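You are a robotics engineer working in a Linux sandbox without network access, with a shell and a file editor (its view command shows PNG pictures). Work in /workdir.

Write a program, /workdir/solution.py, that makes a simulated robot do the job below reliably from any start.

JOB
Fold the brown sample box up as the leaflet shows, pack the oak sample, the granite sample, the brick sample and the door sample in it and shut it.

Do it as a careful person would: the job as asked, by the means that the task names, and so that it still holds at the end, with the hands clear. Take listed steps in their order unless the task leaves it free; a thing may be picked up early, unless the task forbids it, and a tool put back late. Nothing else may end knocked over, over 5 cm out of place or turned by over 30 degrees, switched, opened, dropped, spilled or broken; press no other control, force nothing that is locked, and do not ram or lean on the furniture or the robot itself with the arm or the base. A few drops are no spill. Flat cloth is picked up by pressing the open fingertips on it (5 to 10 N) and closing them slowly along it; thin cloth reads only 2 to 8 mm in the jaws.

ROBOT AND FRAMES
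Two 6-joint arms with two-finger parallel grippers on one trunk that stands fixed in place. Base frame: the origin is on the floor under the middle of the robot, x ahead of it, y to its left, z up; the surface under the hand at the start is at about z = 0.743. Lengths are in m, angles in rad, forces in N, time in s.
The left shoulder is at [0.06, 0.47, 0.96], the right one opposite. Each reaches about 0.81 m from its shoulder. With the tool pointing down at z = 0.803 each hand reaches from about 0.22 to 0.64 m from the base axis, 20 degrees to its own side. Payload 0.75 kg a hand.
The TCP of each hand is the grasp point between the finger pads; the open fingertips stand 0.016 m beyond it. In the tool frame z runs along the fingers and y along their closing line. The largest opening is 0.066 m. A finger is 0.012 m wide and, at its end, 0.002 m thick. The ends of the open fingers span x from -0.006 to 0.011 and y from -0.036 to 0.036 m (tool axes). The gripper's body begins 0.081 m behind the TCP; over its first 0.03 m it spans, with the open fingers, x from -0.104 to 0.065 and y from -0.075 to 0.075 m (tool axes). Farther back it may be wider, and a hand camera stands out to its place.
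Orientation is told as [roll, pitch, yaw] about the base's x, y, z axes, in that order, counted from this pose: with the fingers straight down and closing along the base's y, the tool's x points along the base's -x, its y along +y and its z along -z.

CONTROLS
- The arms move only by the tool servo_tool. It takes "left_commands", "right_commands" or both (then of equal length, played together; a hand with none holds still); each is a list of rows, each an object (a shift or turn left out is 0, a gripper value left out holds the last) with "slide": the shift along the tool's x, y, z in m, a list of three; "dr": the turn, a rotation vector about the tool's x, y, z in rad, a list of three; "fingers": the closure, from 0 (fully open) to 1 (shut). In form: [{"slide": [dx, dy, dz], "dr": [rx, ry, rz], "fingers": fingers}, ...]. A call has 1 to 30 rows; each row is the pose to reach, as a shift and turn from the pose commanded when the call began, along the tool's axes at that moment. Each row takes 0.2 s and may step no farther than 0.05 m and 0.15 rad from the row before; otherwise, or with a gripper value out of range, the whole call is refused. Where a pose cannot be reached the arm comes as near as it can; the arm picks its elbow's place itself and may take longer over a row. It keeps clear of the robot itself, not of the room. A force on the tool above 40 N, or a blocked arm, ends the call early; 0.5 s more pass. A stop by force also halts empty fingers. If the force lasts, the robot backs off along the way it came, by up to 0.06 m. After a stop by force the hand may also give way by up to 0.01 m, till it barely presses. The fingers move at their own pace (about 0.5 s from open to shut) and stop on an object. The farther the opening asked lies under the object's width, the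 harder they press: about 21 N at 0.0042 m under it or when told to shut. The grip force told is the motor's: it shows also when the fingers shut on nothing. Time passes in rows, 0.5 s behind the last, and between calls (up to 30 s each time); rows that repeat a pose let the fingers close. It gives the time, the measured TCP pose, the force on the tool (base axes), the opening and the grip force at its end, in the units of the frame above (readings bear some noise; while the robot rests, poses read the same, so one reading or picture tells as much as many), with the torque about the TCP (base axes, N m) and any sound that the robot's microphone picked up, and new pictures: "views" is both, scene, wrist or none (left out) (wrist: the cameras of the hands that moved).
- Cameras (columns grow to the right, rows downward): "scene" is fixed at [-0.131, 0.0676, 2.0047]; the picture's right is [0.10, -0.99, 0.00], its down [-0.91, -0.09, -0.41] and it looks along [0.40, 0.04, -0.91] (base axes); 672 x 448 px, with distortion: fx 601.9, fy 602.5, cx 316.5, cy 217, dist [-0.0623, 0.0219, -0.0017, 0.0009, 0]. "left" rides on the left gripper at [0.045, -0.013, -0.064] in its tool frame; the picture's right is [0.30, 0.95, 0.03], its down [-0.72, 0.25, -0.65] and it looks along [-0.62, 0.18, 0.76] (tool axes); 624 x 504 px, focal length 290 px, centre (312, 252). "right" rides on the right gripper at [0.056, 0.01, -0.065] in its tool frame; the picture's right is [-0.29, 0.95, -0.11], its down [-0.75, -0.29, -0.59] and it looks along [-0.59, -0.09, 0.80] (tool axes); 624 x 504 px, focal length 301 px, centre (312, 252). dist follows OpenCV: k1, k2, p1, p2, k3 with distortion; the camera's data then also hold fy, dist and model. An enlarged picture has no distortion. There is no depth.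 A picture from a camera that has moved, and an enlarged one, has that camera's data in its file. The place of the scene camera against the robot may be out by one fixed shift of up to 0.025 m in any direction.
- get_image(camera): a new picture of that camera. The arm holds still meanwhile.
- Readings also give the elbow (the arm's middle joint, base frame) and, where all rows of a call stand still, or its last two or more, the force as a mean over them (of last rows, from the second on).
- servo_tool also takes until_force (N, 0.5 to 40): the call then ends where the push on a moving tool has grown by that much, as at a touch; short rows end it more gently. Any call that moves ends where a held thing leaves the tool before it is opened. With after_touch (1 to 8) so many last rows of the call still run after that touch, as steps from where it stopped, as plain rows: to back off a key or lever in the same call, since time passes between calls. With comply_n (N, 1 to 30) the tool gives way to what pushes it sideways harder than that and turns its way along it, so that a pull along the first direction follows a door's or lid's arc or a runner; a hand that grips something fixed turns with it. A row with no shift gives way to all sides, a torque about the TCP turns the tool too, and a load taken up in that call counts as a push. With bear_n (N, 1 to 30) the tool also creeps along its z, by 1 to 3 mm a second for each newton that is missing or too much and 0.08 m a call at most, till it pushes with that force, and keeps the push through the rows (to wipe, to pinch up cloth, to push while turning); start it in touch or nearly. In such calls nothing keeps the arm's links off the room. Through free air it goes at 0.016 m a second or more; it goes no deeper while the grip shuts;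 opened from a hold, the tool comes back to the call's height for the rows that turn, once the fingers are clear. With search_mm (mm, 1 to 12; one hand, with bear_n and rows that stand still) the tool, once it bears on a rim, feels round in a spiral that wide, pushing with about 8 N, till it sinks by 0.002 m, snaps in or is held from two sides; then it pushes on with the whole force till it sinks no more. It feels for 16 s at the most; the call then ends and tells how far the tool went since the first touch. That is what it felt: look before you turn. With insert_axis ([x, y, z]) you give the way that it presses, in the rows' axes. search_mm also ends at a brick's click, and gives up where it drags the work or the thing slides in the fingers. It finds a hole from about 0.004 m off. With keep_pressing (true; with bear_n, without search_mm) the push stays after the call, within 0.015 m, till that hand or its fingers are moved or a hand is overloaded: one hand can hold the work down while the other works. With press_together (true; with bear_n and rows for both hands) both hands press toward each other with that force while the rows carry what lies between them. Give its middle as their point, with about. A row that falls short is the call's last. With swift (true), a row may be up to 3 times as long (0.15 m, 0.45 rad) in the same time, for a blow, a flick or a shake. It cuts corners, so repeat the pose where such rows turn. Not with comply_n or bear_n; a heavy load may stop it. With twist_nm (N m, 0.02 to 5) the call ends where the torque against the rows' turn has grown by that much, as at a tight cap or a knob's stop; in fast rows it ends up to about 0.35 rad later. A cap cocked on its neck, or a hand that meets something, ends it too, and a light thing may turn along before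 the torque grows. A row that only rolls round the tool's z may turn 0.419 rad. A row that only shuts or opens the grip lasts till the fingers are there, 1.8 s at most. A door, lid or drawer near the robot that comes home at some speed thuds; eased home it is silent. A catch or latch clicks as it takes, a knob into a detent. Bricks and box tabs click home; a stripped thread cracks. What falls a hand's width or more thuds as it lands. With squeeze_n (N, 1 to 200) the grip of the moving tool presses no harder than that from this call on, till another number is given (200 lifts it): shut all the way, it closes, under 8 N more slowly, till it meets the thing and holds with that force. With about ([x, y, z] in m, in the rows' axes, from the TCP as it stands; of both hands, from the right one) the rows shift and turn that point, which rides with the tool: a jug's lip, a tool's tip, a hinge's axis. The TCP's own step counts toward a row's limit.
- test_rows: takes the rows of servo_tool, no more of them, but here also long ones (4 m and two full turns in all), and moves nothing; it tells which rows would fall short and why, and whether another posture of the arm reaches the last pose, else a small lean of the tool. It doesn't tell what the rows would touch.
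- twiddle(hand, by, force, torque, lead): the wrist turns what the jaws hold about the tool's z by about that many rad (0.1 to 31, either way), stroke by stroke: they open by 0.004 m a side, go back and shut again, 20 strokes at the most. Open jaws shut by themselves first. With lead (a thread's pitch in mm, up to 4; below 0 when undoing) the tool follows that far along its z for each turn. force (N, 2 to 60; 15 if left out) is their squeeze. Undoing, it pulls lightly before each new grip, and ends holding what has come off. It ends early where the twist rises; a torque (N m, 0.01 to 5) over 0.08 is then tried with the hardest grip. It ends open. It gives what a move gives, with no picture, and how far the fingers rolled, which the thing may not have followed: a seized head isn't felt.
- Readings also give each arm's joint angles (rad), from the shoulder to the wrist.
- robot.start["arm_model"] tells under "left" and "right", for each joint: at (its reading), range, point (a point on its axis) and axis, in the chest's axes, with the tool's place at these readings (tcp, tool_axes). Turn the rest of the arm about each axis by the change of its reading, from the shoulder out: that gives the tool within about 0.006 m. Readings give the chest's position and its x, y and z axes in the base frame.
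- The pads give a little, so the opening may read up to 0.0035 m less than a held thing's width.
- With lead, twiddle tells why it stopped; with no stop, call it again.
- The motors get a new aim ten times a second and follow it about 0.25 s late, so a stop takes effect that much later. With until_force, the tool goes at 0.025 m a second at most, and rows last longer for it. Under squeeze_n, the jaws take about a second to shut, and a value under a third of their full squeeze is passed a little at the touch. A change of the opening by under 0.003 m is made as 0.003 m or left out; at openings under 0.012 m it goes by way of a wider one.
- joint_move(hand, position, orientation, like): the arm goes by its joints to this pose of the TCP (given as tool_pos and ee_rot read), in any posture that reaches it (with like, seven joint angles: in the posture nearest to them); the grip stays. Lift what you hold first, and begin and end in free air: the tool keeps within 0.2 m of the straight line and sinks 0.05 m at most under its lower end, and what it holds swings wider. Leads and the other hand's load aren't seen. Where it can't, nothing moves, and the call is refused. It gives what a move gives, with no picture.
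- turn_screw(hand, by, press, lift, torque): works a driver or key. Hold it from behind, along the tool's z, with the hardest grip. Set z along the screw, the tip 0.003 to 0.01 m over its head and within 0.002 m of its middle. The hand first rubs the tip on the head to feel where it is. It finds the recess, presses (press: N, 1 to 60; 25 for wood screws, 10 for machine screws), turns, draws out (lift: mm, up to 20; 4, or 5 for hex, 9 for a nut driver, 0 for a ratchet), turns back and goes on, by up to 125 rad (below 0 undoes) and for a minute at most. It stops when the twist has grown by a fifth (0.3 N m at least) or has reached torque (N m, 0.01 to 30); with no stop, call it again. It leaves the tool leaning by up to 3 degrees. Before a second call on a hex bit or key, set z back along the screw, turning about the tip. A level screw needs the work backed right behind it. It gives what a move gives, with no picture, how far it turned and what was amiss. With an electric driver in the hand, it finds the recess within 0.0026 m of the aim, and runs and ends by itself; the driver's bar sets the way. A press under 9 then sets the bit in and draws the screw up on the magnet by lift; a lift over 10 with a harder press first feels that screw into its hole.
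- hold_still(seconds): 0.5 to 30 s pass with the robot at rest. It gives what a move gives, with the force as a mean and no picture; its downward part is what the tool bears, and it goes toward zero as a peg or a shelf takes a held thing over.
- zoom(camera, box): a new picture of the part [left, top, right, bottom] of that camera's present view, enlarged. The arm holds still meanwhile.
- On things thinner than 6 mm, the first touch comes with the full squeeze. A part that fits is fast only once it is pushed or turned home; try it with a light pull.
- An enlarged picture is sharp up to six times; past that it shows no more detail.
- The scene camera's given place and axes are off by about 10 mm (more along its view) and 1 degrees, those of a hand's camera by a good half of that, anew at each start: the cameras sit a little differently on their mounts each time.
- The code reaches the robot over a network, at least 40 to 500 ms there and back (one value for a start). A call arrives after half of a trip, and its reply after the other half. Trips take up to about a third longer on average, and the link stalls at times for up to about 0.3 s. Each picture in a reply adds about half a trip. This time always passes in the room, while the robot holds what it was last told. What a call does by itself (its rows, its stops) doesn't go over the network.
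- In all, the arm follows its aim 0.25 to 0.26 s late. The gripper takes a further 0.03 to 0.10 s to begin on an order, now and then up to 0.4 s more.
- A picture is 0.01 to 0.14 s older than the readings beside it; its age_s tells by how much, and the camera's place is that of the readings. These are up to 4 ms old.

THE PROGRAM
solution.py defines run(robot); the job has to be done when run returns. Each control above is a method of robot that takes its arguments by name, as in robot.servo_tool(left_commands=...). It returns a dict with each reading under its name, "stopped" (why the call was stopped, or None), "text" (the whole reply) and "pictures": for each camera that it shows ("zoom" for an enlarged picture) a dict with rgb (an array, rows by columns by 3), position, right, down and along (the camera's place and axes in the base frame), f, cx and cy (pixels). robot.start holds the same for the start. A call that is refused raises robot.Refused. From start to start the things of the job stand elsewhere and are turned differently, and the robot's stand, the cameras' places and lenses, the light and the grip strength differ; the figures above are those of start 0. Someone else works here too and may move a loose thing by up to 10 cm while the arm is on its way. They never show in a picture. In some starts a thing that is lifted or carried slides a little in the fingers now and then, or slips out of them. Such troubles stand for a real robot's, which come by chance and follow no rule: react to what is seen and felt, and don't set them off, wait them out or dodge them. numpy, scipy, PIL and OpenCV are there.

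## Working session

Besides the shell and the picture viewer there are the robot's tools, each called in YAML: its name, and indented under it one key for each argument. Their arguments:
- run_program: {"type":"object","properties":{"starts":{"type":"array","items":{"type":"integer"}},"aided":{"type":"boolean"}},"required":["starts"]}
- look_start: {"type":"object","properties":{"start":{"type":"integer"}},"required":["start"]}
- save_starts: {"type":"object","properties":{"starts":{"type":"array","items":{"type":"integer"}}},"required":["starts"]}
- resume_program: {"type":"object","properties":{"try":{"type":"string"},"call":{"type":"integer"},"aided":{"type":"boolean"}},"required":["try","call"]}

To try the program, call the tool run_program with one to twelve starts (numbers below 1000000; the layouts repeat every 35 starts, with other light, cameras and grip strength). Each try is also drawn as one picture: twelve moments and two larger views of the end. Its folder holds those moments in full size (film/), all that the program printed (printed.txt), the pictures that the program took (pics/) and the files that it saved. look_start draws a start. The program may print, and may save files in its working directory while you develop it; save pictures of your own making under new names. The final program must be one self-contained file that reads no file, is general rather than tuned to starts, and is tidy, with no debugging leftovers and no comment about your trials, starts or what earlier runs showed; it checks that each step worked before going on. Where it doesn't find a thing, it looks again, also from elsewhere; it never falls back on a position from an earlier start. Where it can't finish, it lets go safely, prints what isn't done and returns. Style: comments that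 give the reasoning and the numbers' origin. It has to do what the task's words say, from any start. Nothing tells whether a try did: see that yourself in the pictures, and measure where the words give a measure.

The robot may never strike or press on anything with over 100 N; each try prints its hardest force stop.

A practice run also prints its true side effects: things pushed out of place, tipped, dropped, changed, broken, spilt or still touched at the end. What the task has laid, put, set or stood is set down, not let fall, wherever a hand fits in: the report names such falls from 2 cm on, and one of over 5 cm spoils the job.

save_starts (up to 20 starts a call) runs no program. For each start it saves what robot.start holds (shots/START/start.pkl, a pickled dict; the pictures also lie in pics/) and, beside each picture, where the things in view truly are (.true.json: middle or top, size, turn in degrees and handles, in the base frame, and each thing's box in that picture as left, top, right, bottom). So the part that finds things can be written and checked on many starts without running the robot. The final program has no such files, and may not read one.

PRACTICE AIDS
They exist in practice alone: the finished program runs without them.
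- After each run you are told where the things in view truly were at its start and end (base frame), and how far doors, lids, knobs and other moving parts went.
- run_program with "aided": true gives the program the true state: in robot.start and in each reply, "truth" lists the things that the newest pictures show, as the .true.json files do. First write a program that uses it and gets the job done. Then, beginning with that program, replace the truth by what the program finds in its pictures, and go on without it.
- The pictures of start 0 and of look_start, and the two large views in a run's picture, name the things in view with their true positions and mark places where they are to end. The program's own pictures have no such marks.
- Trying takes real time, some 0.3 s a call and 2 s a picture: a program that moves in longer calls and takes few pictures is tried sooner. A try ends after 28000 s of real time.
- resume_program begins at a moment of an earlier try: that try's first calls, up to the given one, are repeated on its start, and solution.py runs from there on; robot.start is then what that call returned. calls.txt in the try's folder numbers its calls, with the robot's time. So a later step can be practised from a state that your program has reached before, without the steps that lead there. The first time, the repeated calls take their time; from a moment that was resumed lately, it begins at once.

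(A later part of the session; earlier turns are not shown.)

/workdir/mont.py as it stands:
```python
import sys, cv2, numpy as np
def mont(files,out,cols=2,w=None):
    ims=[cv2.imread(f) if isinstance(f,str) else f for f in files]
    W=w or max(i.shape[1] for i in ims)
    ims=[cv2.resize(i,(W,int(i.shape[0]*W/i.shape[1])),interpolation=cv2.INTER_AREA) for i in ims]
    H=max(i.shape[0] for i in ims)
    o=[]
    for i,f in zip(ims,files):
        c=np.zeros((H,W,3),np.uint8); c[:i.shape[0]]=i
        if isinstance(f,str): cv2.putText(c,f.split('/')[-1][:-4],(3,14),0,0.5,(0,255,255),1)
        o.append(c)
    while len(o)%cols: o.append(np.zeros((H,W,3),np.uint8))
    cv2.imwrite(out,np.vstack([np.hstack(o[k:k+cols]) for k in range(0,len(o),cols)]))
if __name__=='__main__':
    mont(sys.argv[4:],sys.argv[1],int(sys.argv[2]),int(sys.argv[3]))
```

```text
truly, parts that move: brown sample box back wall turns from 90 (shut) to 0 (open) degrees: -0 at the start, -2 to 89.4 on the way, 87.9 at the end; brown sample box left side turns from 90 (shut) to 0 (open) degrees: 0 at the start, 0 to 144.3 on the way, 89.7 at the end; brown sample box front wall turns from 90 (shut) to 0 (open) degrees: -0 at the start, -0 to 91.1 on the way, 89.5 at the end; brown sample box right side turns from 90 (shut) to 0 (open) degrees: 0 at the start, 0 to 146.6 on the way, 89.7 at the end; brown sample box left back ear turns from 90 (shut) to 0 (open) degrees: 0 at the start, -17.9 to 147.6 on the way, 89.5 at the end; brown sample box wall top turns from 90 (shut) to 0 (open) degrees: -0 at the start, -0 to 97.3 on the way, 82.1 at the end; brown sample box left front ear turns from 90 (shut) to 0 (open) degrees: -0 at the start, -17.6 to 141.2 on the way, 89.6 at the end; brown sample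 box right back ear turns from 90 (shut) to 0 (open) degrees: 0 at the start, -24.8 to 147.8 on the way, 89.5 at the end
The box is folded, packed and shut.

start 110: the program ran to its end; ended at 2541 s after 969 calls; force stops 0; side effects: none; picture: runs/084_start110/film.png
truly, at the start (base frame, m): brown sample box middle [0.272, 0.373, 0.741], turned 15.0 degrees; oak sample middle [0.224, 0.11, 0.751], turned -34.0 degrees; brown sample box inside top [0.271, 0.374, 0.743], turned 15.0 degrees; granite sample middle [0.481, 0.004, 0.749], turned -130.0 degrees; brick sample middle [0.347, 0.022, 0.75], turned 6.0 degrees; door sample middle [0.418, 0.178, 0.749], turned -130.0 degrees; brown sample box inner wall middle [0.316, 0.208, 0.741], turned to -0.0 degrees (shut 90.0, open 0.0); brown sample box wall top middle [0.308, 0.237, 0.741], turned to -0.0 degrees (shut 90.0, open 0.0); brown sample box right back ear middle [0.364, 0.509, 0.741], turned to 0.0 degrees (shut 90.0, open 0.0); brown sample box front wall middle [0.3, 0.267, 0.741], turned to -0.0 degrees (shut 90.0, open 0.0); brown sample box back wall middle [0.244, 0.478, 0.741], turned to -0.0 degrees (shut 90.0, open 0.0); brown sample box right side middle [0.392, 0.405, 0.741], turned to 0.0 degrees (shut 90.0, open 0.0); brown sample box right lid wing middle [0.325, 0.611, 0.741], turned to 0.0 degrees (shut 90.0, open 0.0); brown sample box lid middle [0.217, 0.578, 0.741], turned to 0.0 degrees (shut 90.0, open 0.0); brown sample box right front ear middle [0.42, 0.301, 0.741], turned to -0.0 degrees (shut 90.0, open 0.0); leaflet middle [0.599, 0.392, 0.872], turned -74.0 degrees
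truly, at the end (base frame, m): brown sample box middle [0.375, 0.308, 0.741], turned 17.0 degrees; brown sample box left back ear middle [0.288, 0.363, 0.769], turned to 89.5 degrees (shut 90.0, open 0.0); brown sample box back wall middle [0.351, 0.387, 0.769], turned to 87.8 degrees (shut 90.0, open 0.0); brown sample box lid middle [0.373, 0.314, 0.793], turned to 94.2 degrees (shut 90.0, open 0.0); brown sample box left lid wing middle [0.287, 0.286, 0.772], turned to 93.9 degrees (shut 90.0, open 0.0); brown sample box left side middle [0.283, 0.28, 0.769], turned to 89.7 degrees (shut 90.0, open 0.0); brown sample box wall top middle [0.398, 0.232, 0.797], turned to 82.2 degrees (shut 90.0, open 0.0); brown sample box right side middle [0.468, 0.335, 0.769], turned to 89.7 degrees (shut 90.0, open 0.0); brown sample box lid flap middle [0.395, 0.24, 0.768], turned to 85.6 degrees (shut 90.0, open 0.0); brown sample box left front ear middle [0.333, 0.213, 0.769], turned to 89.6 degrees (shut 90.0, open 0.0); brown sample box inner wall middle [0.397, 0.236, 0.77], turned to 97.0 degrees (shut 90.0, open 0.0); brown sample box front wall middle [0.399, 0.229, 0.769], turned to 89.5 degrees (shut 90.0, open 0.0); leaflet middle [0.599, 0.392, 0.872], turned -74.0 degrees; air scrubber switch middle [0.475, -0.198, 0.612], turned to -0.0 degrees (shut 0.0, open 50.0)
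truly, parts that move: brown sample box inner wall turns from 90 (shut) to 0 (open) degrees: -0 at the start, -0 to 108.2 on the way, 97 at the end; brown sample box wall top turns from 90 (shut) to 0 (open) degrees: -0 at the start, -0 to 97.1 on the way, 82.2 at the end; brown sample box right back ear turns from 90 (shut) to 0 (open) degrees: 0 at the start, -24 to 147.9 on the way, 89.5 at the end; brown sample box front wall turns from 90 (shut) to 0 (open) degrees: -0 at the start, -0.6 to 90.4 on the way, 89.5 at the end; brown sample box back wall turns from 90 (shut) to 0 (open) degrees: -0 at the start, -24.9 to 91.1 on the way, 87.8 at the end; brown sample box right side turns from 90 (shut) to 0 (open) degrees: 0 at the start, 0 to 146.3 on the way, 89.7 at the end; brown sample box right lid wing turns from 90 (shut) to 0 (open) degrees: 0 at the start, 0 to 160.8 on the way, 95.3 at the end; brown sample box lid turns from 90 (shut) to 0 (open) degrees: 0 at the start, -10.7 to 94.2 on the way, 94.2 at the end
The box is folded, packed and shut.

start 133: the program ran to its end; ended at 896 s after 423 calls; force stops 0; side effects: none; picture: runs/084_start133/film.png
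truly, at the start (base frame, m): brown sample box middle [0.34, 0.213, 0.749], turned 13.0 degrees; oak sample middle [0.411, -0.035, 0.759], turned 60.0 degrees; brown sample box inside top [0.34, 0.215, 0.75], turned 13.0 degrees; granite sample middle [0.569, 0.099, 0.757], turned 90.0 degrees; brick sample middle [0.605, -0.038, 0.757], turned -9.0 degrees; door sample middle [0.39, -0.158, 0.756], turned -95.0 degrees; brown sample box right back ear middle [0.437, 0.345, 0.749], turned to 0.0 degrees (shut 90.0, open 0.0); brown sample box right side middle [0.461, 0.24, 0.749], turned to 0.0 degrees (shut 90.0, open 0.0); brown sample box inner wall middle [0.377, 0.047, 0.749], turned to -0.0 degrees (shut 90.0, open 0.0); leaflet middle [0.638, 0.402, 0.88], turned -70.0 degrees; brown sample box wall top middle [0.371, 0.076, 0.749], turned to -0.0 degrees (shut 90.0, open 0.0); brown sample box back wall middle [0.316, 0.32, 0.749], turned to -0.0 degrees (shut 90.0, open 0.0); brown sample box front wall middle [0.364, 0.107, 0.749], turned to -0.0 degrees (shut 90.0, open 0.0); brown sample box left front ear middle [0.243, 0.081, 0.749], turned to -0.0 degrees (shut 90.0, open 0.0); brown sample box right lid wing middle [0.403, 0.449, 0.749], turned to 0.0 degrees (shut 90.0, open 0.0); brown sample box right front ear middle [0.485, 0.135, 0.749], turned to -0.0 degrees (shut 90.0, open 0.0)
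truly, at the end (base frame, m): brown sample box middle [0.279, 0.222, 0.749], turned 12.0 degrees; oak sample middle [0.411, -0.035, 0.759], turned 60.0 degrees; brown sample box inside top [0.279, 0.224, 0.751], turned 12.0 degrees; granite sample middle [0.569, 0.099, 0.757], turned 90.0 degrees; brick sample middle [0.605, -0.038, 0.757], turned -9.0 degrees; door sample middle [0.39, -0.158, 0.756], turned -95.0 degrees; brown sample box right side middle [0.4, 0.247, 0.756], turned to 15.7 degrees (shut 90.0, open 0.0); brown sample box right front ear middle [0.421, 0.142, 0.756], turned to -0.1 degrees (shut 90.0, open 0.0); brown sample box right back ear middle [0.378, 0.352, 0.756], turned to -0.0 degrees (shut 90.0, open 0.0); brown sample box front wall middle [0.301, 0.115, 0.749], turned to 0.0 degrees (shut 90.0, open 0.0); brown sample box wall top middle [0.307, 0.085, 0.749], turned to -0.0 degrees (shut 90.0, open 0.0); brown sample box back wall middle [0.257, 0.329, 0.749], turned to -0.0 degrees (shut 90.0, open 0.0); brown sample box inner wall middle [0.313, 0.055, 0.749], turned to 0.0 degrees (shut 90.0, open 0.0); brown sample box left side middle [0.157, 0.198, 0.749], turned to -0.0 degrees (shut 90.0, open 0.0); brown sample box left front ear middle [0.179, 0.092, 0.749], turned to 0.1 degrees (shut 90.0, open 0.0); leaflet middle [0.638, 0.402, 0.88], turned -70.0 degrees
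truly, parts that move: brown sample box right back ear turns from 90 (shut) to 0 (open) degrees: 0 at the start, 0 to 0 on the way, -0 at the end; brown sample box right side turns from 90 (shut) to 0 (open) degrees: 0 at the start, 0 to 50.5 on the way, 15.7 at the end; brown sample box inner wall turns from 90 (shut) to 0 (open) degrees: -0 at the start, -0 to -0 on the way, 0 at the end; brown sample box wall top turns from 90 (shut) to 0 (open) degrees: -0 at the start, -0 to -0 on the way, -0 at the end; brown sample box back wall turns from 90 (shut) to 0 (open) degrees: -0 at the start, -0 to -0 on the way, -0 at the end; brown sample box front wall turns from 90 (shut) to 0 (open) degrees: -0 at the start, -0 to 0.3 on the way, 0 at the end; brown sample box left front ear turns from 90 (shut) to 0 (open) degrees: -0 at the start, -0 to 0.2 on the way, 0.1 at the end; brown sample box right lid wing turns from 90 (shut) to 0 (open) degrees: 0 at the start, 0 to 0.1 on the way, 0.1 at the end
Setback while trying to fold the far side: the fingers have not got hold of the card.
Setback while trying to fold the far side: the fingers have not got hold of the card.
Setback while trying to fold the far side: the fingers have not got hold of the card.
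Setback while trying to fold the far side: the fingers have not got hold of the card.
Setback while trying to fold the far side: the fingers have not got hold of the card.
Setback while trying to fold the far side: the fingers have not got hold of the card.
Gave up, because the fingers have not got hold of the card.  Not done: fold the far side, fold the near side, fold the far front ear, fold the near front ear, raise the front wall, lock the inner wall, fold the far back ear, fold the near back ear, fold the back wall, fold the far wing, fold the near wing, fold the tuck, set the tray down, put the tray within reach, pack sample 1 of 4, pack sample 2 of 4, pack sample 3 of 4, pack sample 4 of 4, shut the lid, take the hands away.

start 135: the program ran to its end; ended at 2378 s after 1019 calls; force stops 1, the hardest at 40 N; side effects: none; picture: runs/084_start135/film.png
truly, at the start (base frame, m): brown sample box middle [0.486, 0.172, 0.746], turned -11.0 degrees; oak sample middle [0.555, -0.172, 0.755], turned -116.0 degrees; brown sample box inside top [0.486, 0.174, 0.748], turned -11.0 degrees; granite sample middle [0.48, -0.077, 0.755], turned -155.0 degrees; brick sample middle [0.383, -0.135, 0.754], turned -47.0 degrees; door sample middle [0.267, -0.035, 0.754], turned 151.0 degrees; brown sample box left side middle [0.364, 0.196, 0.746], turned to 0.0 degrees (shut 90.0, open 0.0); brown sample box left back ear middle [0.385, 0.301, 0.746], turned to 0.0 degrees (shut 90.0, open 0.0); brown sample box back wall middle [0.507, 0.279, 0.746], turned to -0.0 degrees (shut 90.0, open 0.0); brown sample box left front ear middle [0.344, 0.09, 0.746], turned to -0.0 degrees (shut 90.0, open 0.0); brown sample box front wall middle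 [0.465, 0.065, 0.746], turned to -0.0 degrees (shut 90.0, open 0.0); brown sample box inner wall middle [0.453, 0.004, 0.746], turned to -0.0 degrees (shut 90.0, open 0.0); brown sample box left lid wing middle [0.416, 0.406, 0.746], turned to 0.0 degrees (shut 90.0, open 0.0); brown sample box wall top middle [0.459, 0.034, 0.746], turned to -0.0 degrees (shut 90.0, open 0.0); brown sample box lid middle [0.527, 0.381, 0.746], turned to -0.0 degrees (shut 90.0, open 0.0); brown sample box right side middle [0.608, 0.148, 0.746], turned to 0.0 degrees (shut 90.0, open 0.0)
truly, at the end (base frame, m): brown sample box left lid wing middle [0.371, 0.29, 0.777], turned to 91.8 degrees (shut 90.0, open 0.0); brown sample box left side middle [0.365, 0.287, 0.774], turned to 90.3 degrees (shut 90.0, open 0.0); brown sample box back wall middle [0.481, 0.339, 0.774], turned to 87.9 degrees (shut 90.0, open 0.0); brown sample box lid middle [0.46, 0.266, 0.798], turned to 94.6 degrees (shut 90.0, open 0.0); brown sample box wall top middle [0.435, 0.184, 0.802], turned to 82.7 degrees (shut 90.0, open 0.0); brown sample box lid flap middle [0.438, 0.192, 0.772], turned to 85.2 degrees (shut 90.0, open 0.0); brown sample box inner wall middle [0.436, 0.188, 0.775], turned to 96.5 degrees (shut 90.0, open 0.0); air scrubber switch middle [0.258, -0.325, 0.617], turned to -0.0 degrees (shut 0.0, open 50.0); brown sample box front wall middle [0.434, 0.181, 0.774], turned to 89.5 degrees (shut 90.0, open 0.0); brown sample box right lid wing middle [0.544, 0.239, 0.777], turned to 98.3 degrees (shut 90.0, open 0.0); brown sample box right side middle [0.55, 0.232, 0.774], turned to 89.7 degrees (shut 90.0, open 0.0)
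truly, parts that move: brown sample box left side turns from 90 (shut) to 0 (open) degrees: 0 at the start, 0 to 145.4 on the way, 90.3 at the end; brown sample box left back ear turns from 90 (shut) to 0 (open) degrees: 0 at the start, -21.5 to 146.6 on the way, 89.5 at the end; brown sample box back wall turns from 90 (shut) to 0 (open) degrees: -0 at the start, -2 to 90.5 on the way, 87.9 at the end; brown sample box left front ear turns from 90 (shut) to 0 (open) degrees: -0 at the start, -21.2 to 141.3 on the way, 89.6 at the end; brown sample box front wall turns from 90 (shut) to 0 (open) degrees: -0 at the start, -0.6 to 90.7 on the way, 89.5 at the end; brown sample box inner wall turns from 90 (shut) to 0 (open) degrees: -0 at the start, -0 to 108.7 on the way, 96.5 at the end; brown sample box left lid wing turns from 90 (shut) to 0 (open) degrees: 0 at the start, 0 to 157.8 on the way, 91.8 at the end; brown sample box wall top turns from 90 (shut) to 0 (open) degrees: -0 at the start, -0 to 98.1 on the way, 82.7 at the end
Setback while trying to fold the far side: stopped in row 1 (left hand): the force on the tool passed its limit at 40 N (the readings are from after the stop); the commanded pose is now the measured one.
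The box is folded, packed and shut.

start 105: the program ran to its end; ended at 2621 s after 1039 calls; force stops 1, the hardest at 40 N; side effects: none; picture: runs/084_start105/film.png
truly, at the start (base frame, m): brown sample box middle [0.335, 0.189, 0.745], turned 25.0 degrees; oak sample middle [0.542, -0.071, 0.755], turned 105.0 degrees; brown sample box inside top [0.335, 0.191, 0.746], turned 25.0 degrees; granite sample middle [0.396, -0.039, 0.754], turned -169.0 degrees; brick sample middle [0.283, -0.191, 0.753], turned 15.0 degrees; door sample middle [0.421, -0.134, 0.753], turned 32.0 degrees; brown sample box inner wall middle [0.407, 0.035, 0.745], turned to -0.0 degrees (shut 90.0, open 0.0); brown sample box left front ear middle [0.268, 0.039, 0.745], turned to -0.0 degrees (shut 90.0, open 0.0); brown sample box wall top middle [0.395, 0.062, 0.745], turned to -0.0 degrees (shut 90.0, open 0.0); brown sample box left side middle [0.223, 0.137, 0.745], turned to 0.0 degrees (shut 90.0, open 0.0); brown sample box front wall middle [0.382, 0.09, 0.745], turned to -0.0 degrees (shut 90.0, open 0.0); brown sample box left back ear middle [0.177, 0.234, 0.745], turned to 0.0 degrees (shut 90.0, open 0.0); brown sample box back wall middle [0.289, 0.288, 0.745], turned to -0.0 degrees (shut 90.0, open 0.0); brown sample box right front ear middle [0.493, 0.144, 0.745], turned to -0.0 degrees (shut 90.0, open 0.0); brown sample box right side middle [0.448, 0.242, 0.745], turned to 0.0 degrees (shut 90.0, open 0.0); brown sample box left lid wing middle [0.141, 0.338, 0.745], turned to 0.0 degrees (shut 90.0, open 0.0)
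truly, at the end (base frame, m): brown sample box middle [0.379, 0.268, 0.745], turned 14.0 degrees; brown sample box left back ear middle [0.295, 0.328, 0.772], turned to 89.5 degrees (shut 90.0, open 0.0); brown sample box back wall middle [0.359, 0.348, 0.772], turned to 87.9 degrees (shut 90.0, open 0.0); brown sample box lid middle [0.378, 0.275, 0.796], turned to 94.6 degrees (shut 90.0, open 0.0); brown sample box left lid wing middle [0.291, 0.251, 0.775], turned to 96.9 degrees (shut 90.0, open 0.0); brown sample box left side middle [0.286, 0.244, 0.772], turned to 89.7 degrees (shut 90.0, open 0.0); brown sample box right side middle [0.473, 0.292, 0.772], turned to 89.7 degrees (shut 90.0, open 0.0); brown sample box wall top middle [0.399, 0.192, 0.8], turned to 81.4 degrees (shut 90.0, open 0.0); brown sample box lid flap middle [0.397, 0.2, 0.77], turned to 85.3 degrees (shut 90.0, open 0.0); brown sample box left front ear middle [0.333, 0.176, 0.772], turned to 89.6 degrees (shut 90.0, open 0.0); brown sample box inner wall middle [0.398, 0.196, 0.774], turned to 97.8 degrees (shut 90.0, open 0.0); brown sample box front wall middle [0.399, 0.189, 0.772], turned to 89.6 degrees (shut 90.0, open 0.0); leaflet middle [0.64, 0.374, 0.876], turned -74.0 degrees; air scrubber switch middle [0.489, -0.359, 0.615], turned to -0.0 degrees (shut 0.0, open 50.0)
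truly, parts that move: brown sample box inner wall turns from 90 (shut) to 0 (open) degrees: -0 at the start, -0 to 107.6 on the way, 97.8 at the end; brown sample box left front ear turns from 90 (shut) to 0 (open) degrees: -0 at the start, -20.5 to 140.4 on the way, 89.6 at the end; brown sample box wall top turns from 90 (shut) to 0 (open) degrees: -0 at the start, -0 to 97.4 on the way, 81.4 at the end; brown sample box left side turns from 90 (shut) to 0 (open) degrees: 0 at the start, 0 to 145.1 on the way, 89.7 at the end; brown sample box front wall turns from 90 (shut) to 0 (open) degrees: -0 at the start, -0 to 90.6 on the way, 89.6 at the end; brown sample box left back ear turns from 90 (shut) to 0 (open) degrees: 0 at the start, -20.7 to 149.4 on the way, 89.5 at the end; brown sample box back wall turns from 90 (shut) to 0 (open) degrees: -0 at the start, -2.4 to 89.7 on the way, 87.9 at the end; brown sample box right front ear turns from 90 (shut) to 0 (open) degrees: -0 at the start, -22.1 to 141.5 on the way, 89.6 at the end
Setback while trying to fold the near side: stopped in row 1 (left hand): the force on the tool passed its limit at 40 N (the readings are from after the stop); the commanded pose is now the measured one.
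The box is folded, packed and shut.

start 107: the program ran to its end; ended at 2893 s after 1062 calls; force stops 0; side effects: none; picture: runs/084_start107/film.png
truly, at the start (base frame, m): brown sample box middle [0.338, 0.257, 0.751], turned 30.0 degrees; oak sample middle [0.3, -0.161, 0.76], turned -106.0 degrees; brown sample box inside top [0.337, 0.259, 0.753], turned 30.0 degrees; granite sample middle [0.318, -0.041, 0.759], turned 62.0 degrees; brick sample middle [0.44, -0.078, 0.76], turned -179.0 degrees; door sample middle [0.558, -0.108, 0.759], turned -2.0 degrees; brown sample box left front ear middle [0.284, 0.102, 0.751], turned to -0.0 degrees (shut 90.0, open 0.0); brown sample box right side middle [0.446, 0.319, 0.751], turned to -0.0 degrees (shut 90.0, open 0.0); brown sample box inner wall middle [0.423, 0.109, 0.751], turned to -0.0 degrees (shut 90.0, open 0.0); brown sample box front wall middle [0.392, 0.162, 0.751], turned to -0.0 degrees (shut 90.0, open 0.0); brown sample box right front ear middle [0.499, 0.225, 0.751], turned to -0.0 degrees (shut 90.0, open 0.0); brown sample box wall top middle [0.407, 0.136, 0.751], turned to -0.0 degrees (shut 90.0, open 0.0); brown sample box back wall middle [0.283, 0.352, 0.751], turned to -0.0 degrees (shut 90.0, open 0.0); brown sample box right back ear middle [0.392, 0.412, 0.751], turned to 0.0 degrees (shut 90.0, open 0.0); brown sample box left side middle [0.23, 0.195, 0.751], turned to 0.0 degrees (shut 90.0, open 0.0); brown sample box left back ear middle [0.177, 0.289, 0.751], turned to 0.0 degrees (shut 90.0, open 0.0)
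truly, at the end (base frame, m): brown sample box middle [0.367, 0.262, 0.751], turned 13.0 degrees; brown sample box left back ear middle [0.284, 0.323, 0.779], turned to 89.6 degrees (shut 90.0, open 0.0); brown sample box back wall middle [0.348, 0.343, 0.779], turned to 87.9 degrees (shut 90.0, open 0.0); brown sample box lid middle [0.366, 0.269, 0.803], turned to 94.5 degrees (shut 90.0, open 0.0); brown sample box left lid wing middle [0.278, 0.246, 0.781], turned to 93.7 degrees (shut 90.0, open 0.0); brown sample box left side middle [0.273, 0.24, 0.779], turned to 89.7 degrees (shut 90.0, open 0.0); brown sample box right lid wing middle [0.455, 0.288, 0.781], turned to 92.9 degrees (shut 90.0, open 0.0); brown sample box right side middle [0.461, 0.285, 0.779], turned to 89.7 degrees (shut 90.0, open 0.0); brown sample box wall top middle [0.386, 0.186, 0.807], turned to 83.6 degrees (shut 90.0, open 0.0); brown sample box lid flap middle [0.384, 0.194, 0.776], turned to 85.3 degrees (shut 90.0, open 0.0); brown sample box inner wall middle [0.385, 0.19, 0.78], turned to 95.6 degrees (shut 90.0, open 0.0); brown sample box front wall middle [0.387, 0.183, 0.779], turned to 89.5 degrees (shut 90.0, open 0.0); air scrubber switch middle [0.419, -0.38, 0.622], turned to -0.0 degrees (shut 0.0, open 50.0)
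truly, parts that move: brown sample box left front ear turns from 90 (shut) to 0 (open) degrees: -0 at the start, -20.9 to 139.5 on the way, 89.6 at the end; brown sample box right side turns from 90 (shut) to 0 (open) degrees: -0 at the start, -0 to 146.4 on the way, 89.7 at the end; brown sample box inner wall turns from 90 (shut) to 0 (open) degrees: -0 at the start, -0 to 108.1 on the way, 95.6 at the end; brown sample box front wall turns from 90 (shut) to 0 (open) degrees: -0 at the start, -0 to 90.7 on the way, 89.5 at the end; brown sample box right front ear turns from 90 (shut) to 0 (open) degrees: -0 at the start, -23.9 to 140.1 on the way, 89.6 at the end; brown sample box wall top turns from 90 (shut) to 0 (open) degrees: -0 at the start, -0 to 97.6 on the way, 83.6 at the end; brown sample box back wall turns from 90 (shut) to 0 (open) degrees: -0 at the start, -2 to 90.5 on the way, 87.9 at the end; brown sample box right back ear turns from 90 (shut) to 0 (open) degrees: 0 at the start, -24.1 to 148.2 on the way, 89.5 at the end
Setback while trying to raise the front wall: the front wall has not come up.
Setback while trying to pack sample 1 of 4: the fingers have not got hold of a sample.
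Setback while trying to pack sample 4 of 4: stopped in row 7 (left hand): the held thing left the tool; the commanded pose is now the measured one.
The box is folded, packed and shut.

start 113: the program ran to its end; ended at 2491 s after 948 calls; force stops 0; side effects: none; picture: runs/084_start113/film.png
truly, at the start (base frame, m): brown sample box middle [0.358, 0.203, 0.739], turned -26.0 degrees; oak sample middle [0.434, -0.176, 0.748], turned 143.0 degrees; brown sample box inside top [0.359, 0.205, 0.74], turned -26.0 degrees; granite sample middle [0.426, -0.064, 0.747], turned 55.0 degrees; brick sample middle [0.549, -0.153, 0.747], turned -112.0 degrees; door sample middle [0.259, -0.125, 0.747], turned 76.0 degrees; brown sample box wall top middle [0.295, 0.078, 0.739], turned to -0.0 degrees (shut 90.0, open 0.0); brown sample box front wall middle [0.309, 0.106, 0.739], turned to -0.0 degrees (shut 90.0, open 0.0); brown sample box inner wall middle [0.282, 0.051, 0.739], turned to -0.0 degrees (shut 90.0, open 0.0); brown sample box left front ear middle [0.199, 0.162, 0.739], turned to -0.0 degrees (shut 90.0, open 0.0); brown sample box right front ear middle [0.421, 0.052, 0.739], turned to -0.0 degrees (shut 90.0, open 0.0); brown sample box left side middle [0.247, 0.259, 0.739], turned to 0.0 degrees (shut 90.0, open 0.0); brown sample box right side middle [0.469, 0.148, 0.739], turned to 0.0 degrees (shut 90.0, open 0.0); brown sample box back wall middle [0.407, 0.301, 0.739], turned to -0.0 degrees (shut 90.0, open 0.0); brown sample box left back ear middle [0.295, 0.355, 0.739], turned to 0.0 degrees (shut 90.0, open 0.0); brown sample box right back ear middle [0.517, 0.245, 0.739], turned to 0.0 degrees (shut 90.0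, open 0.0)
truly, at the end (base frame, m): brown sample box middle [0.383, 0.257, 0.739], turned 14.0 degrees; brown sample box left back ear middle [0.299, 0.316, 0.766], turned to 89.5 degrees (shut 90.0, open 0.0); brown sample box back wall middle [0.363, 0.337, 0.766], turned to 87.8 degrees (shut 90.0, open 0.0); brown sample box lid middle [0.382, 0.264, 0.791], turned to 94.1 degrees (shut 90.0, open 0.0); brown sample box left lid wing middle [0.295, 0.238, 0.77], turned to 95.0 degrees (shut 90.0, open 0.0); brown sample box left side middle [0.29, 0.233, 0.766], turned to 89.7 degrees (shut 90.0, open 0.0); brown sample box right side middle [0.477, 0.281, 0.766], turned to 89.7 degrees (shut 90.0, open 0.0); brown sample box wall top middle [0.403, 0.181, 0.794], turned to 83.4 degrees (shut 90.0, open 0.0); brown sample box lid flap middle [0.401, 0.189, 0.765], turned to 85.7 degrees (shut 90.0, open 0.0); brown sample box inner wall middle [0.402, 0.184, 0.768], turned to 95.8 degrees (shut 90.0, open 0.0); brown sample box front wall middle [0.404, 0.177, 0.766], turned to 89.5 degrees (shut 90.0, open 0.0); air scrubber switch middle [0.356, -0.385, 0.61], turned to -0.0 degrees (shut 0.0, open 50.0)
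truly, parts that move: brown sample box wall top turns from 90 (shut) to 0 (open) degrees: -0 at the start, -0 to 98.3 on the way, 83.4 at the end; brown sample box front wall turns from 90 (shut) to 0 (open) degrees: -0 at the start, -0 to 90.6 on the way, 89.5 at the end; brown sample box inner wall turns from 90 (shut) to 0 (open) degrees: -0 at the start, -0 to 107.5 on the way, 95.8 at the end; brown sample box left front ear turns from 90 (shut) to 0 (open) degrees: -0 at the start, -20.2 to 140.5 on the way, 89.6 at the end; brown sample box right front ear turns from 90 (shut) to 0 (open) degrees: -0 at the start, -24.1 to 142.3 on the way, 89.6 at the end; brown sample box left side turns from 90 (shut) to 0 (open) degrees: 0 at the start, 0 to 145 on the way, 89.7 at the end; brown sample box right side turns from 90 (shut) to 0 (open) degrees: 0 at the start, 0 to 146.5 on the way, 89.7 at the end; brown sample box back wall turns from 90 (shut) to 0 (open) degrees: -0 at the start, -2 to 90.6 on the way, 87.8 at the end
Setback while trying to pack sample 2 of 4: the fingers have not got hold of a sample.
The box is folded, packed and shut.

start 116: the program ran to its end; ended at 2781 s after 1044 calls; force stops 0; side effects: none; picture: runs/084_start116/film.png
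truly, at the start (base frame, m): brown sample box middle [0.407, 0.134, 0.733], turned 0.0 degrees; oak sample middle [0.626, -0.083, 0.742], turned 39.0 degrees; brown sample box inside top [0.407, 0.135, 0.734], turned 0.0 degrees; granite sample middle [0.425, -0.229, 0.742], turned -29.0 degrees; brick sample middle [0.386, -0.139, 0.741], turned -52.0 degrees; door sample middle [0.524, -0.229, 0.74], turned -112.0 degrees; brown sample box left side middle [0.282, 0.133, 0.733], turned to 0.0 degrees (shut 90.0, open 0.0); brown sample box front wall middle [0.407, 0.024, 0.733], turned to -0.0 degrees (shut 90.0, open 0.0); brown sample box left front ear middle [0.283, 0.026, 0.733], turned to -0.0 degrees (shut 90.0, open 0.0); brown sample box wall top middle [0.407, -0.007, 0.733], turned to -0.0 degrees (shut 90.0, open 0.0); brown sample box inner wall middle [0.407, -0.037, 0.733], turned to -0.0 degrees (shut 90.0, open 0.0); brown sample box left back ear middle [0.282, 0.241, 0.733], turned to 0.0 degrees (shut 90.0, open 0.0); brown sample box back wall middle [0.406, 0.243, 0.733], turned to -0.0 degrees (shut 90.0, open 0.0); brown sample box right side middle [0.531, 0.134, 0.733], turned to 0.0 degrees (shut 90.0, open 0.0); brown sample box right front ear middle [0.531, 0.026, 0.733], turned to -0.0 degrees (shut 90.0, open 0.0); brown sample box right back ear middle [0.53, 0.241, 0.733], turned to 0.0 degrees (shut 90.0, open 0.0)
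truly, at the end (base frame, m): brown sample box middle [0.4, 0.275, 0.733], turned 14.0 degrees; brown sample box left back ear middle [0.316, 0.335, 0.76], turned to 89.5 degrees (shut 90.0, open 0.0); brown sample box back wall middle [0.38, 0.355, 0.76], turned to 87.9 degrees (shut 90.0, open 0.0); brown sample box lid middle [0.398, 0.281, 0.784], turned to 94.5 degrees (shut 90.0, open 0.0); brown sample box left lid wing middle [0.312, 0.257, 0.763], turned to 95.9 degrees (shut 90.0, open 0.0); brown sample box left side middle [0.306, 0.251, 0.76], turned to 89.7 degrees (shut 90.0, open 0.0); brown sample box wall top middle [0.419, 0.198, 0.788], turned to 83.2 degrees (shut 90.0, open 0.0); brown sample box right side middle [0.494, 0.298, 0.76], turned to 89.7 degrees (shut 90.0, open 0.0); brown sample box lid flap middle [0.417, 0.207, 0.758], turned to 85.3 degrees (shut 90.0, open 0.0); brown sample box inner wall middle [0.418, 0.202, 0.761], turned to 96.0 degrees (shut 90.0, open 0.0); brown sample box front wall middle [0.419, 0.195, 0.76], turned to 89.5 degrees (shut 90.0, open 0.0); air scrubber switch middle [0.44, -0.43, 0.603], turned to -0.0 degrees (shut 0.0, open 50.0)
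truly, parts that move: brown sample box left side turns from 90 (shut) to 0 (open) degrees: 0 at the start, 0 to 143.7 on the way, 89.7 at the end; brown sample box front wall turns from 90 (shut) to 0 (open) degrees: -0 at the start, -0 to 90.9 on the way, 89.5 at the end; brown sample box left front ear turns from 90 (shut) to 0 (open) degrees: -0 at the start, -16.8 to 140.3 on the way, 89.6 at the end; brown sample box wall top turns from 90 (shut) to 0 (open) degrees: -0 at the start, -0 to 97.3 on the way, 83.2 at the end; brown sample box inner wall turns from 90 (shut) to 0 (open) degrees: -0 at the start, -0.1 to 108.3 on the way, 96 at the end; brown sample box left back ear turns from 90 (shut) to 0 (open) degrees: 0 at the start, -17 to 149.6 on the way, 89.5 at the end; brown sample box back wall turns from 90 (shut) to 0 (open) degrees: -0 at the start, -2 to 90.5 on the way, 87.9 at the end; brown sample box right side turns from 90 (shut) to 0 (open) degrees: 0 at the start, 0 to 145.9 on the way, 89.7 at the end
Setback while trying to pack sample 2 of 4: stopped in row 7 (right hand): the held thing left the tool; the commanded pose is now the measured one.
Setback while trying to pack sample 4 of 4: stopped in row 17 (left hand): the held thing left the tool; the commanded pose is now the measured one.
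The box is folded, packed and shut.

start 120: the program ran to its end; ended at 2701 s after 978 calls; force stops 0; side effects: none; picture: runs/084_start120/film.png
truly, at the start (base frame, m): brown sample box middle [0.459, 0.227, 0.736], turned 1.0 degrees; oak sample middle [0.474, -0.18, 0.747], turned -110.0 degrees; brown sample box inside top [0.459, 0.229, 0.738], turned 1.0 degrees; granite sample middle [0.56, -0.145, 0.744], turned 91.0 degrees; brick sample middle [0.231, -0.124, 0.745], turned 97.0 degrees; door sample middle [0.397, -0.081, 0.743], turned -98.0 degrees; brown sample box left front ear middle [0.338, 0.117, 0.736], turned to -0.0 degrees (shut 90.0, open 0.0); brown sample box left side middle [0.335, 0.224, 0.736], turned to 0.0 degrees (shut 90.0, open 0.0); brown sample box front wall middle [0.462, 0.118, 0.736], turned to -0.0 degrees (shut 90.0, open 0.0); brown sample box wall top middle [0.462, 0.087, 0.736], turned to -0.0 degrees (shut 90.0, open 0.0); brown sample box inner wall middle [0.463, 0.057, 0.736], turned to -0.0 degrees (shut 90.0, open 0.0); brown sample box left back ear middle [0.332, 0.332, 0.736], turned to 0.0 degrees (shut 90.0, open 0.0); brown sample box right front ear middle [0.586, 0.123, 0.736], turned to -0.0 degrees (shut 90.0, open 0.0); brown sample box back wall middle [0.456, 0.337, 0.736], turned to -0.0 degrees (shut 90.0, open 0.0); brown sample box right side middle [0.583, 0.23, 0.736], turned to 0.0 degrees (shut 90.0, open 0.0); brown sample box left lid wing middle [0.341, 0.441, 0.736], turned to 0.0 degrees (shut 90.0, open 0.0)
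truly, at the end (base frame, m): brown sample box middle [0.421, 0.261, 0.736], turned 6.0 degrees; brown sample box left back ear middle [0.345, 0.331, 0.764], turned to 89.5 degrees (shut 90.0, open 0.0); brown sample box back wall middle [0.411, 0.343, 0.764], turned to 87.9 degrees (shut 90.0, open 0.0); brown sample box left lid wing middle [0.329, 0.255, 0.767], turned to 90.9 degrees (shut 90.0, open 0.0); brown sample box left side middle [0.324, 0.25, 0.764], turned to 89.7 degrees (shut 90.0, open 0.0); brown sample box lid middle [0.42, 0.268, 0.788], turned to 94.5 degrees (shut 90.0, open 0.0); brown sample box left front ear middle [0.362, 0.175, 0.764], turned to 89.6 degrees (shut 90.0, open 0.0); brown sample box wall top middle [0.429, 0.182, 0.792], turned to 83.4 degrees (shut 90.0, open 0.0); brown sample box lid flap middle [0.428, 0.191, 0.762], turned to 85.3 degrees (shut 90.0, open 0.0); brown sample box right side middle [0.517, 0.271, 0.764], turned to 89.7 degrees (shut 90.0, open 0.0); brown sample box inner wall middle [0.429, 0.186, 0.765], turned to 95.8 degrees (shut 90.0, open 0.0); brown sample box front wall middle [0.43, 0.179, 0.764], turned to 89.5 degrees (shut 90.0, open 0.0); air scrubber switch middle [0.38, -0.372, 0.607], turned to -0.0 degrees (shut 0.0, open 50.0)
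truly, parts that move: brown sample box left front ear turns from 90 (shut) to 0 (open) degrees: -0 at the start, -20.3 to 140.6 on the way, 89.6 at the end; brown sample box left side turns from 90 (shut) to 0 (open) degrees: 0 at the start, 0 to 145.1 on the way, 89.7 at the end; brown sample box front wall turns from 90 (shut) to 0 (open) degrees: -0 at the start, -0.9 to 90.7 on the way, 89.5 at the end; brown sample box wall top turns from 90 (shut) to 0 (open) degrees: -0 at the start, -0 to 97.9 on the way, 83.4 at the end; brown sample box inner wall turns from 90 (shut) to 0 (open) degrees: -0 at the start, -0 to 110.2 on the way, 95.8 at the end; brown sample box left back ear turns from 90 (shut) to 0 (open) degrees: 0 at the start, -20.6 to 149 on the way, 89.5 at the end; brown sample box right front ear turns from 90 (shut) to 0 (open) degrees: -0 at the start, -22.7 to 142.3 on the way, 89.6 at the end; brown sample box back wall turns from 90 (shut) to 0 (open) degrees: -0 at the start, -2 to 90.7 on the way, 87.9 at the end
The box is folded, packed and shut.

start 123: the program ran to its end; ended at 3749 s after 1454 calls; force stops 0; side effects: none; picture: runs/084_start123/film.png
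truly, at the start (base frame, m): brown sample box middle [0.289, 0.169, 0.744], turned -8.0 degrees; oak sample middle [0.448, -0.122, 0.755], turned 119.0 degrees; brown sample box inside top [0.289, 0.171, 0.746], turned -8.0 degrees; granite sample middle [0.219, -0.158, 0.752], turned -102.0 degrees; brick sample middle [0.334, -0.098, 0.753], turned -133.0 degrees; door sample middle [0.399, -0.235, 0.751], turned 139.0 degrees; brown sample box right side middle [0.412, 0.152, 0.744], turned to 0.0 degrees (shut 90.0, open 0.0); brown sample box right front ear middle [0.397, 0.045, 0.744], turned to -0.0 degrees (shut 90.0, open 0.0); brown sample box front wall middle [0.274, 0.061, 0.744], turned to -0.0 degrees (shut 90.0, open 0.0); brown sample box right back ear middle [0.427, 0.258, 0.744], turned to 0.0 degrees (shut 90.0, open 0.0); brown sample box wall top middle [0.269, 0.031, 0.744], turned to -0.0 degrees (shut 90.0, open 0.0); leaflet middle [0.635, 0.166, 0.876], turned -96.0 degrees; brown sample box inner wall middle [0.265, 0.0, 0.744], turned to -0.0 degrees (shut 90.0, open 0.0); brown sample box back wall middle [0.305, 0.277, 0.744], turned to -0.0 degrees (shut 90.0, open 0.0); brown sample box left side middle [0.166, 0.187, 0.744], turned to 0.0 degrees (shut 90.0, open 0.0); brown sample box right lid wing middle [0.432, 0.368, 0.744], turned to 0.0 degrees (shut 90.0, open 0.0)
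truly, at the end (base frame, m): brown sample box middle [0.389, 0.216, 0.744], turned 9.0 degrees; oak sample middle [0.432, 0.196, 0.758], turned -171.0 degrees; brown sample box inside top [0.389, 0.218, 0.746], turned 9.0 degrees; granite sample middle [0.219, -0.158, 0.752], turned -102.0 degrees; brick sample middle [0.359, 0.185, 0.756], turned -171.0 degrees; door sample middle [0.422, 0.254, 0.754], turned -171.0 degrees; brown sample box lid flap middle [0.35, 0.465, 0.883], turned to 63.5 degrees (shut 90.0, open 0.0); brown sample box left lid wing middle [0.271, 0.382, 0.838], turned to 92.7 degrees (shut 90.0, open 0.0); brown sample box lid middle [0.359, 0.405, 0.818], turned to -1.6 degrees (shut 90.0, open 0.0); brown sample box right lid wing middle [0.449, 0.41, 0.838], turned to 96.2 degrees (shut 90.0, open 0.0); brown sample box left back ear middle [0.31, 0.284, 0.773], turned to 86.5 degrees (shut 90.0, open 0.0); brown sample box back wall middle [0.373, 0.319, 0.76], turned to 35.0 degrees (shut 90.0, open 0.0); brown sample box right back ear middle [0.444, 0.307, 0.773], turned to 84.1 degrees (shut 90.0, open 0.0); brown sample box right side middle [0.485, 0.231, 0.772], turned to 88.8 degrees (shut 90.0, open 0.0); brown sample box wall top middle [0.402, 0.139, 0.8], turned to 81.7 degrees (shut 90.0, open 0.0); brown sample box inner wall middle [0.401, 0.142, 0.773], turned to 97.4 degrees (shut 90.0, open 0.0)
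truly, parts that move: brown sample box right side turns from 90 (shut) to 0 (open) degrees: 0 at the start, 0 to 144.2 on the way, 88.8 at the end; brown sample box right front ear turns from 90 (shut) to 0 (open) degrees: -0 at the start, -18.1 to 139.4 on the way, 89.6 at the end; brown sample box front wall turns from 90 (shut) to 0 (open) degrees: -0 at the start, -0 to 90.5 on the way, 89.5 at the end; brown sample box right back ear turns from 90 (shut) to 0 (open) degrees: 0 at the start, -18.3 to 149.1 on the way, 84.1 at the end; brown sample box wall top turns from 90 (shut) to 0 (open) degrees: -0 at the start, -0 to 97.3 on the way, 81.7 at the end; brown sample box inner wall turns from 90 (shut) to 0 (open) degrees: -0 at the start, -0 to 108 on the way, 97.4 at the end; brown sample box back wall turns from 90 (shut) to 0 (open) degrees: -0 at the start, -2.3 to 89.8 on the way, 35 at the end; brown sample box left side turns from 90 (shut) to 0 (open) degrees: 0 at the start, 0 to 143.7 on the way, 88.8 at the end
Setback while trying to pack sample 1 of 4: the fingers have not got hold of a sample.
Setback while trying to pack sample 4 of 4: a sample was not found.
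Setback while trying to pack sample 4 of 4: a sample was not found.
Setback while trying to pack sample 4 of 4: a sample was not found.
Setback while trying to pack sample 4 of 4: a sample was not found.
Setback while trying to pack sample 4 of 4: a sample was not found.
Setback while trying to pack sample 4 of 4: a sample was not found.
Gave up, because a sample was not found.  Not done: pack sample 4 of 4, shut the lid, take the hands away.
```

```bash
cd /workdir && ls runs/084_start123 && ls runs/084_start123/pics | grep -c png; ls runs/084_start123/pics | grep right.png | tr '\n' ' '; echo; cat dev/replay.py | head -80; cat dev/show.py | head -80
```

```text
calls.txt
film
film.png
pics
printed.txt
solution.py
314
000_right.png 047_right.png 050_right.png 053_right.png 055_right.png 059_right.png 063_right.png 066_right.png 099_right.png 1006_right.png 1016_right.png 1019_right.png 1022_right.png 1025_right.png 1027_right.png 102_right.png 1030_right.png 1066_right.png 1069_right.png 106_right.png 1072_right.png 1075_right.png 1077_right.png 1080_right.png 1095_right.png 1098_right.png 1101_right.png 1104_right.png 1106_right.png 1109_right.png 110_right.png 1123_right.png 112_right.png 1132_right.png 1135_right.png 1138_right.png 1141_right.png 1144_right.png 1147_right.png 116_right.png 1185_right.png 1188_right.png 1191_right.png 1194_right.png 1196_right.png 1200_right.png 1214_right.png 1217_right.png 1220_right.png 1223_right.png 1225_right.png 1228_right.png 1242_right.png 1251_right.png 1254_right.png 1257_right.png 1261_right.png 1263_right.png 1266_right.png 1301_right.png 1304_right.png 1307_right.png 1310_right.png 1312_right.png 1315_right.png 1330_right.png 1333_right.png 1336_right.png 1339_right.png 1341_right.png 1344_right.png 1365_right.png 1368_right.png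 1371_right.png 1374_right.png 1376_right.png 1379_right.png 1401_right.png 1404_right.png 1407_right.png 1410_right.png 1412_right.png 1415_right.png 1436_right.png 1439_right.png 1442_right.png 1445_right.png 1447_right.png 1450_right.png 1472_right.png 1475_right.png 1478_right.png 1481_right.png 1483_right.png 1486_right.png 1507_right.png 1510_right.png 1513_right.png 1516_right.png 1518_right.png 1521_right.png 930_right.png 933_right.png 937_right.png 940_right.png 942_right.png 945_right.png 959_right.png 977_right.png 980_right.png 984_right.png 987_right.png 989_right.png 992_right.png 
from show import *
def picture(d,f):
    p=json.load(open(f'{d}/pics/{f}.json')); p['rgb']=cv2.imread(f'{d}/pics/{f}.png')[...,::-1]; return p
def names(d): return sorted((f.split('/')[-1][:-4] for f in glob.glob(d+'/pics/*.png')),key=lambda s:int(s.split('_')[0]))
def setup(run,start):
    d=rundir(run); S,B,T=shot(start)
    R=SimpleNamespace(start=S); A={s:Arm(R,s) for s in ('left','right')}
    si=[]; box=B
    for f in [f for f in names(d) if not f.startswith('000') and 'scene' not in f][:19]:
        a=A[f.split('_')[1]]; s=sighting_of(box,a,hand_view(a,picture(d,f)))
        if s: si.append(s); box=calibrate(list(dict.fromkeys(s.arm for s in si)),si,[],box)
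        else: print('no sighting',f)
    for s in si: s.view.eye=s.arm.camera(s.q)
    for a in A.values(): a.card_colour,a.table_colour=np.median([s.view.colours_round(box) for s in si if s.arm is a],0)
    return d,A,box,B
import sys; sys.path[:0]=['/workdir/dev','/workdir']
from sol import *; import pickle, json, glob, time
from mont import mont
np.set_printoptions(precision=1,suppress=True,linewidth=220)
def draw(view,*things,ev=False):
    im=np.clip(view.rgb[...,::-1]*1.3,0,255).astype(np.uint8).copy()
    if ev: im=np.dstack([(127+127*view.evidence).astype(np.uint8)]*3)
    im[view.clear==0]=im[view.clear==0]//2+np.uint8([40,0,40])
    for t,col in zip(things,[(0,255,0),(0,0,255),(255,255,0),(0,255,255)]*9):
        for u in view.pixels(moved(t.pose,Outline(view,t,4).points(t))):
            if abs(u).max()<5000: cv2.circle(im,(int(round(u[0]*8)),int(round(u[1]*8))),10,col,-1,cv2.LINE_AA,3)
    return im
def shot(i):
    T={}
    for c in ('left','right','scene'):
        for o in json.load(open(f'/workdir/shots/{i}/pics/000_{c}.true.json'))['things']: T[o['name']]=o
    b=T['brown sample box']
    return pickle.load(open(f'/workdir/shots/{i}/start.pkl','rb')),Box(np.r_[np.array(b['centre'][:2])*1e3,b['yaw'],np.zeros(15)],b['foot_top_z'][0]*1e3),T
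def samples_of(T,z): return [Sample([*np.array(o['centre'][:2])*1e3,o['yaw'],*np.array(o['size'])*1e3],z) for n,o in T.items() if n.endswith('sample') and 'goal' not in n]
import harness
def rundir(r): return sorted(glob.glob('/workdir/runs/%s'%r) or glob.glob('/workdir/runs/%s*'%r))[0]
def load(r,n=10**9):
    d=rundir(r); S=pickle.load(open(d+'/states.pkl','rb')); S=[s for s in S if s[0]<=n] or S[:1]
    return pickle.load(open(d+'/log.pkl','rb')),(pickle.loads(S[-1][4]) if S else None)
def pics(r,L):
    """log number -> (camera, picture)"""
    d=rundir(r); J={}
    for f in sorted(glob.glob(d+'/pics/*.png')):
        if '/000_' not in f: J.setdefault(f.split('_')[-1][:-4],[]).append(f)
    out={}
    for c,fs in J.items():
        fs.sort(key=lambda f:int(f.split('/')[-1].split('_')[0])); es=[e for e in L if c in e['pictures']]
        for e,f in zip(es[::-1],fs[::-1]) if len(fs)>=len(es) else zip(es,fs): out[e['n']]=(c,e['pictures'][c],f)
    return out
def view_at(L,J,PP,n):
    c,p,f=PP[n]; p=dict(p,rgb=cv2.imread(f)[...,::-1]); a=getattr(J,c); a.reply=[e for e in L if e['n']<=n and 'left_opening' in e][-1]; return hand_view(a,p)
```

```bash
cd /workdir && ls runs/084_start133 runs/084_start133/pics | tr '\n' ' ' | sed 's/[0-9a-z_]*\.json//g'; echo; cut -c1-220 runs/084_start133/calls.txt | sed -n 1,5p
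```

```text
runs/084_start133: calls.txt film film.png pics printed.txt solution.py  runs/084_start133/pics:  000_left.png  000_right.png  000_scene.png  001_scene.png  010_scene.png  012_left.png  015_left.png  018_left.png  021_left.png  024_left.png  026_left.png  029_left.png  032_left.png  035_left.png  038_left.png  039_scene.png  045_right.png  048_right.png  051_right.png  054_right.png  058_right.png  061_right.png  063_right.png  071_left.png  074_left.png  096_right.png  099_right.png  104_right.png  109_left.png  133_left.png  135_left.png  139_left.png  168_left.png  170_left.png  174_left.png  190_left.png  192_left.png  196_left.png  212_left.png  214_left.png  218_left.png  233_left.png  235_left.png  237_left.png  246_left.png  248_left.png  251_left.png  281_left.png  283_left.png  286_left.png  301_left.png  303_left.png  305_left.png  314_left.png  316_left.png  318_left.png  326_left.png  329_left.png  331_left.png  339_left.png  341_left.png  344_left.png  373_left.png  375_left.png  377_left.png  385_left.png  387_left.png  389_left.png  398_left.png  400_left.png  403_left.png  418_left.png  420_left.png  422_left.png  430_left.png  432_left.png  435_left.png  443_left.png  445_left.png  447_left.png  455_left.png  458_left.png  461_left.png 
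1 0.1 s get_image
2 1.1 s servo_tool
3 2.0 s joint_move
4 6.7 s servo_tool
5 7.5 s servo_tool
```

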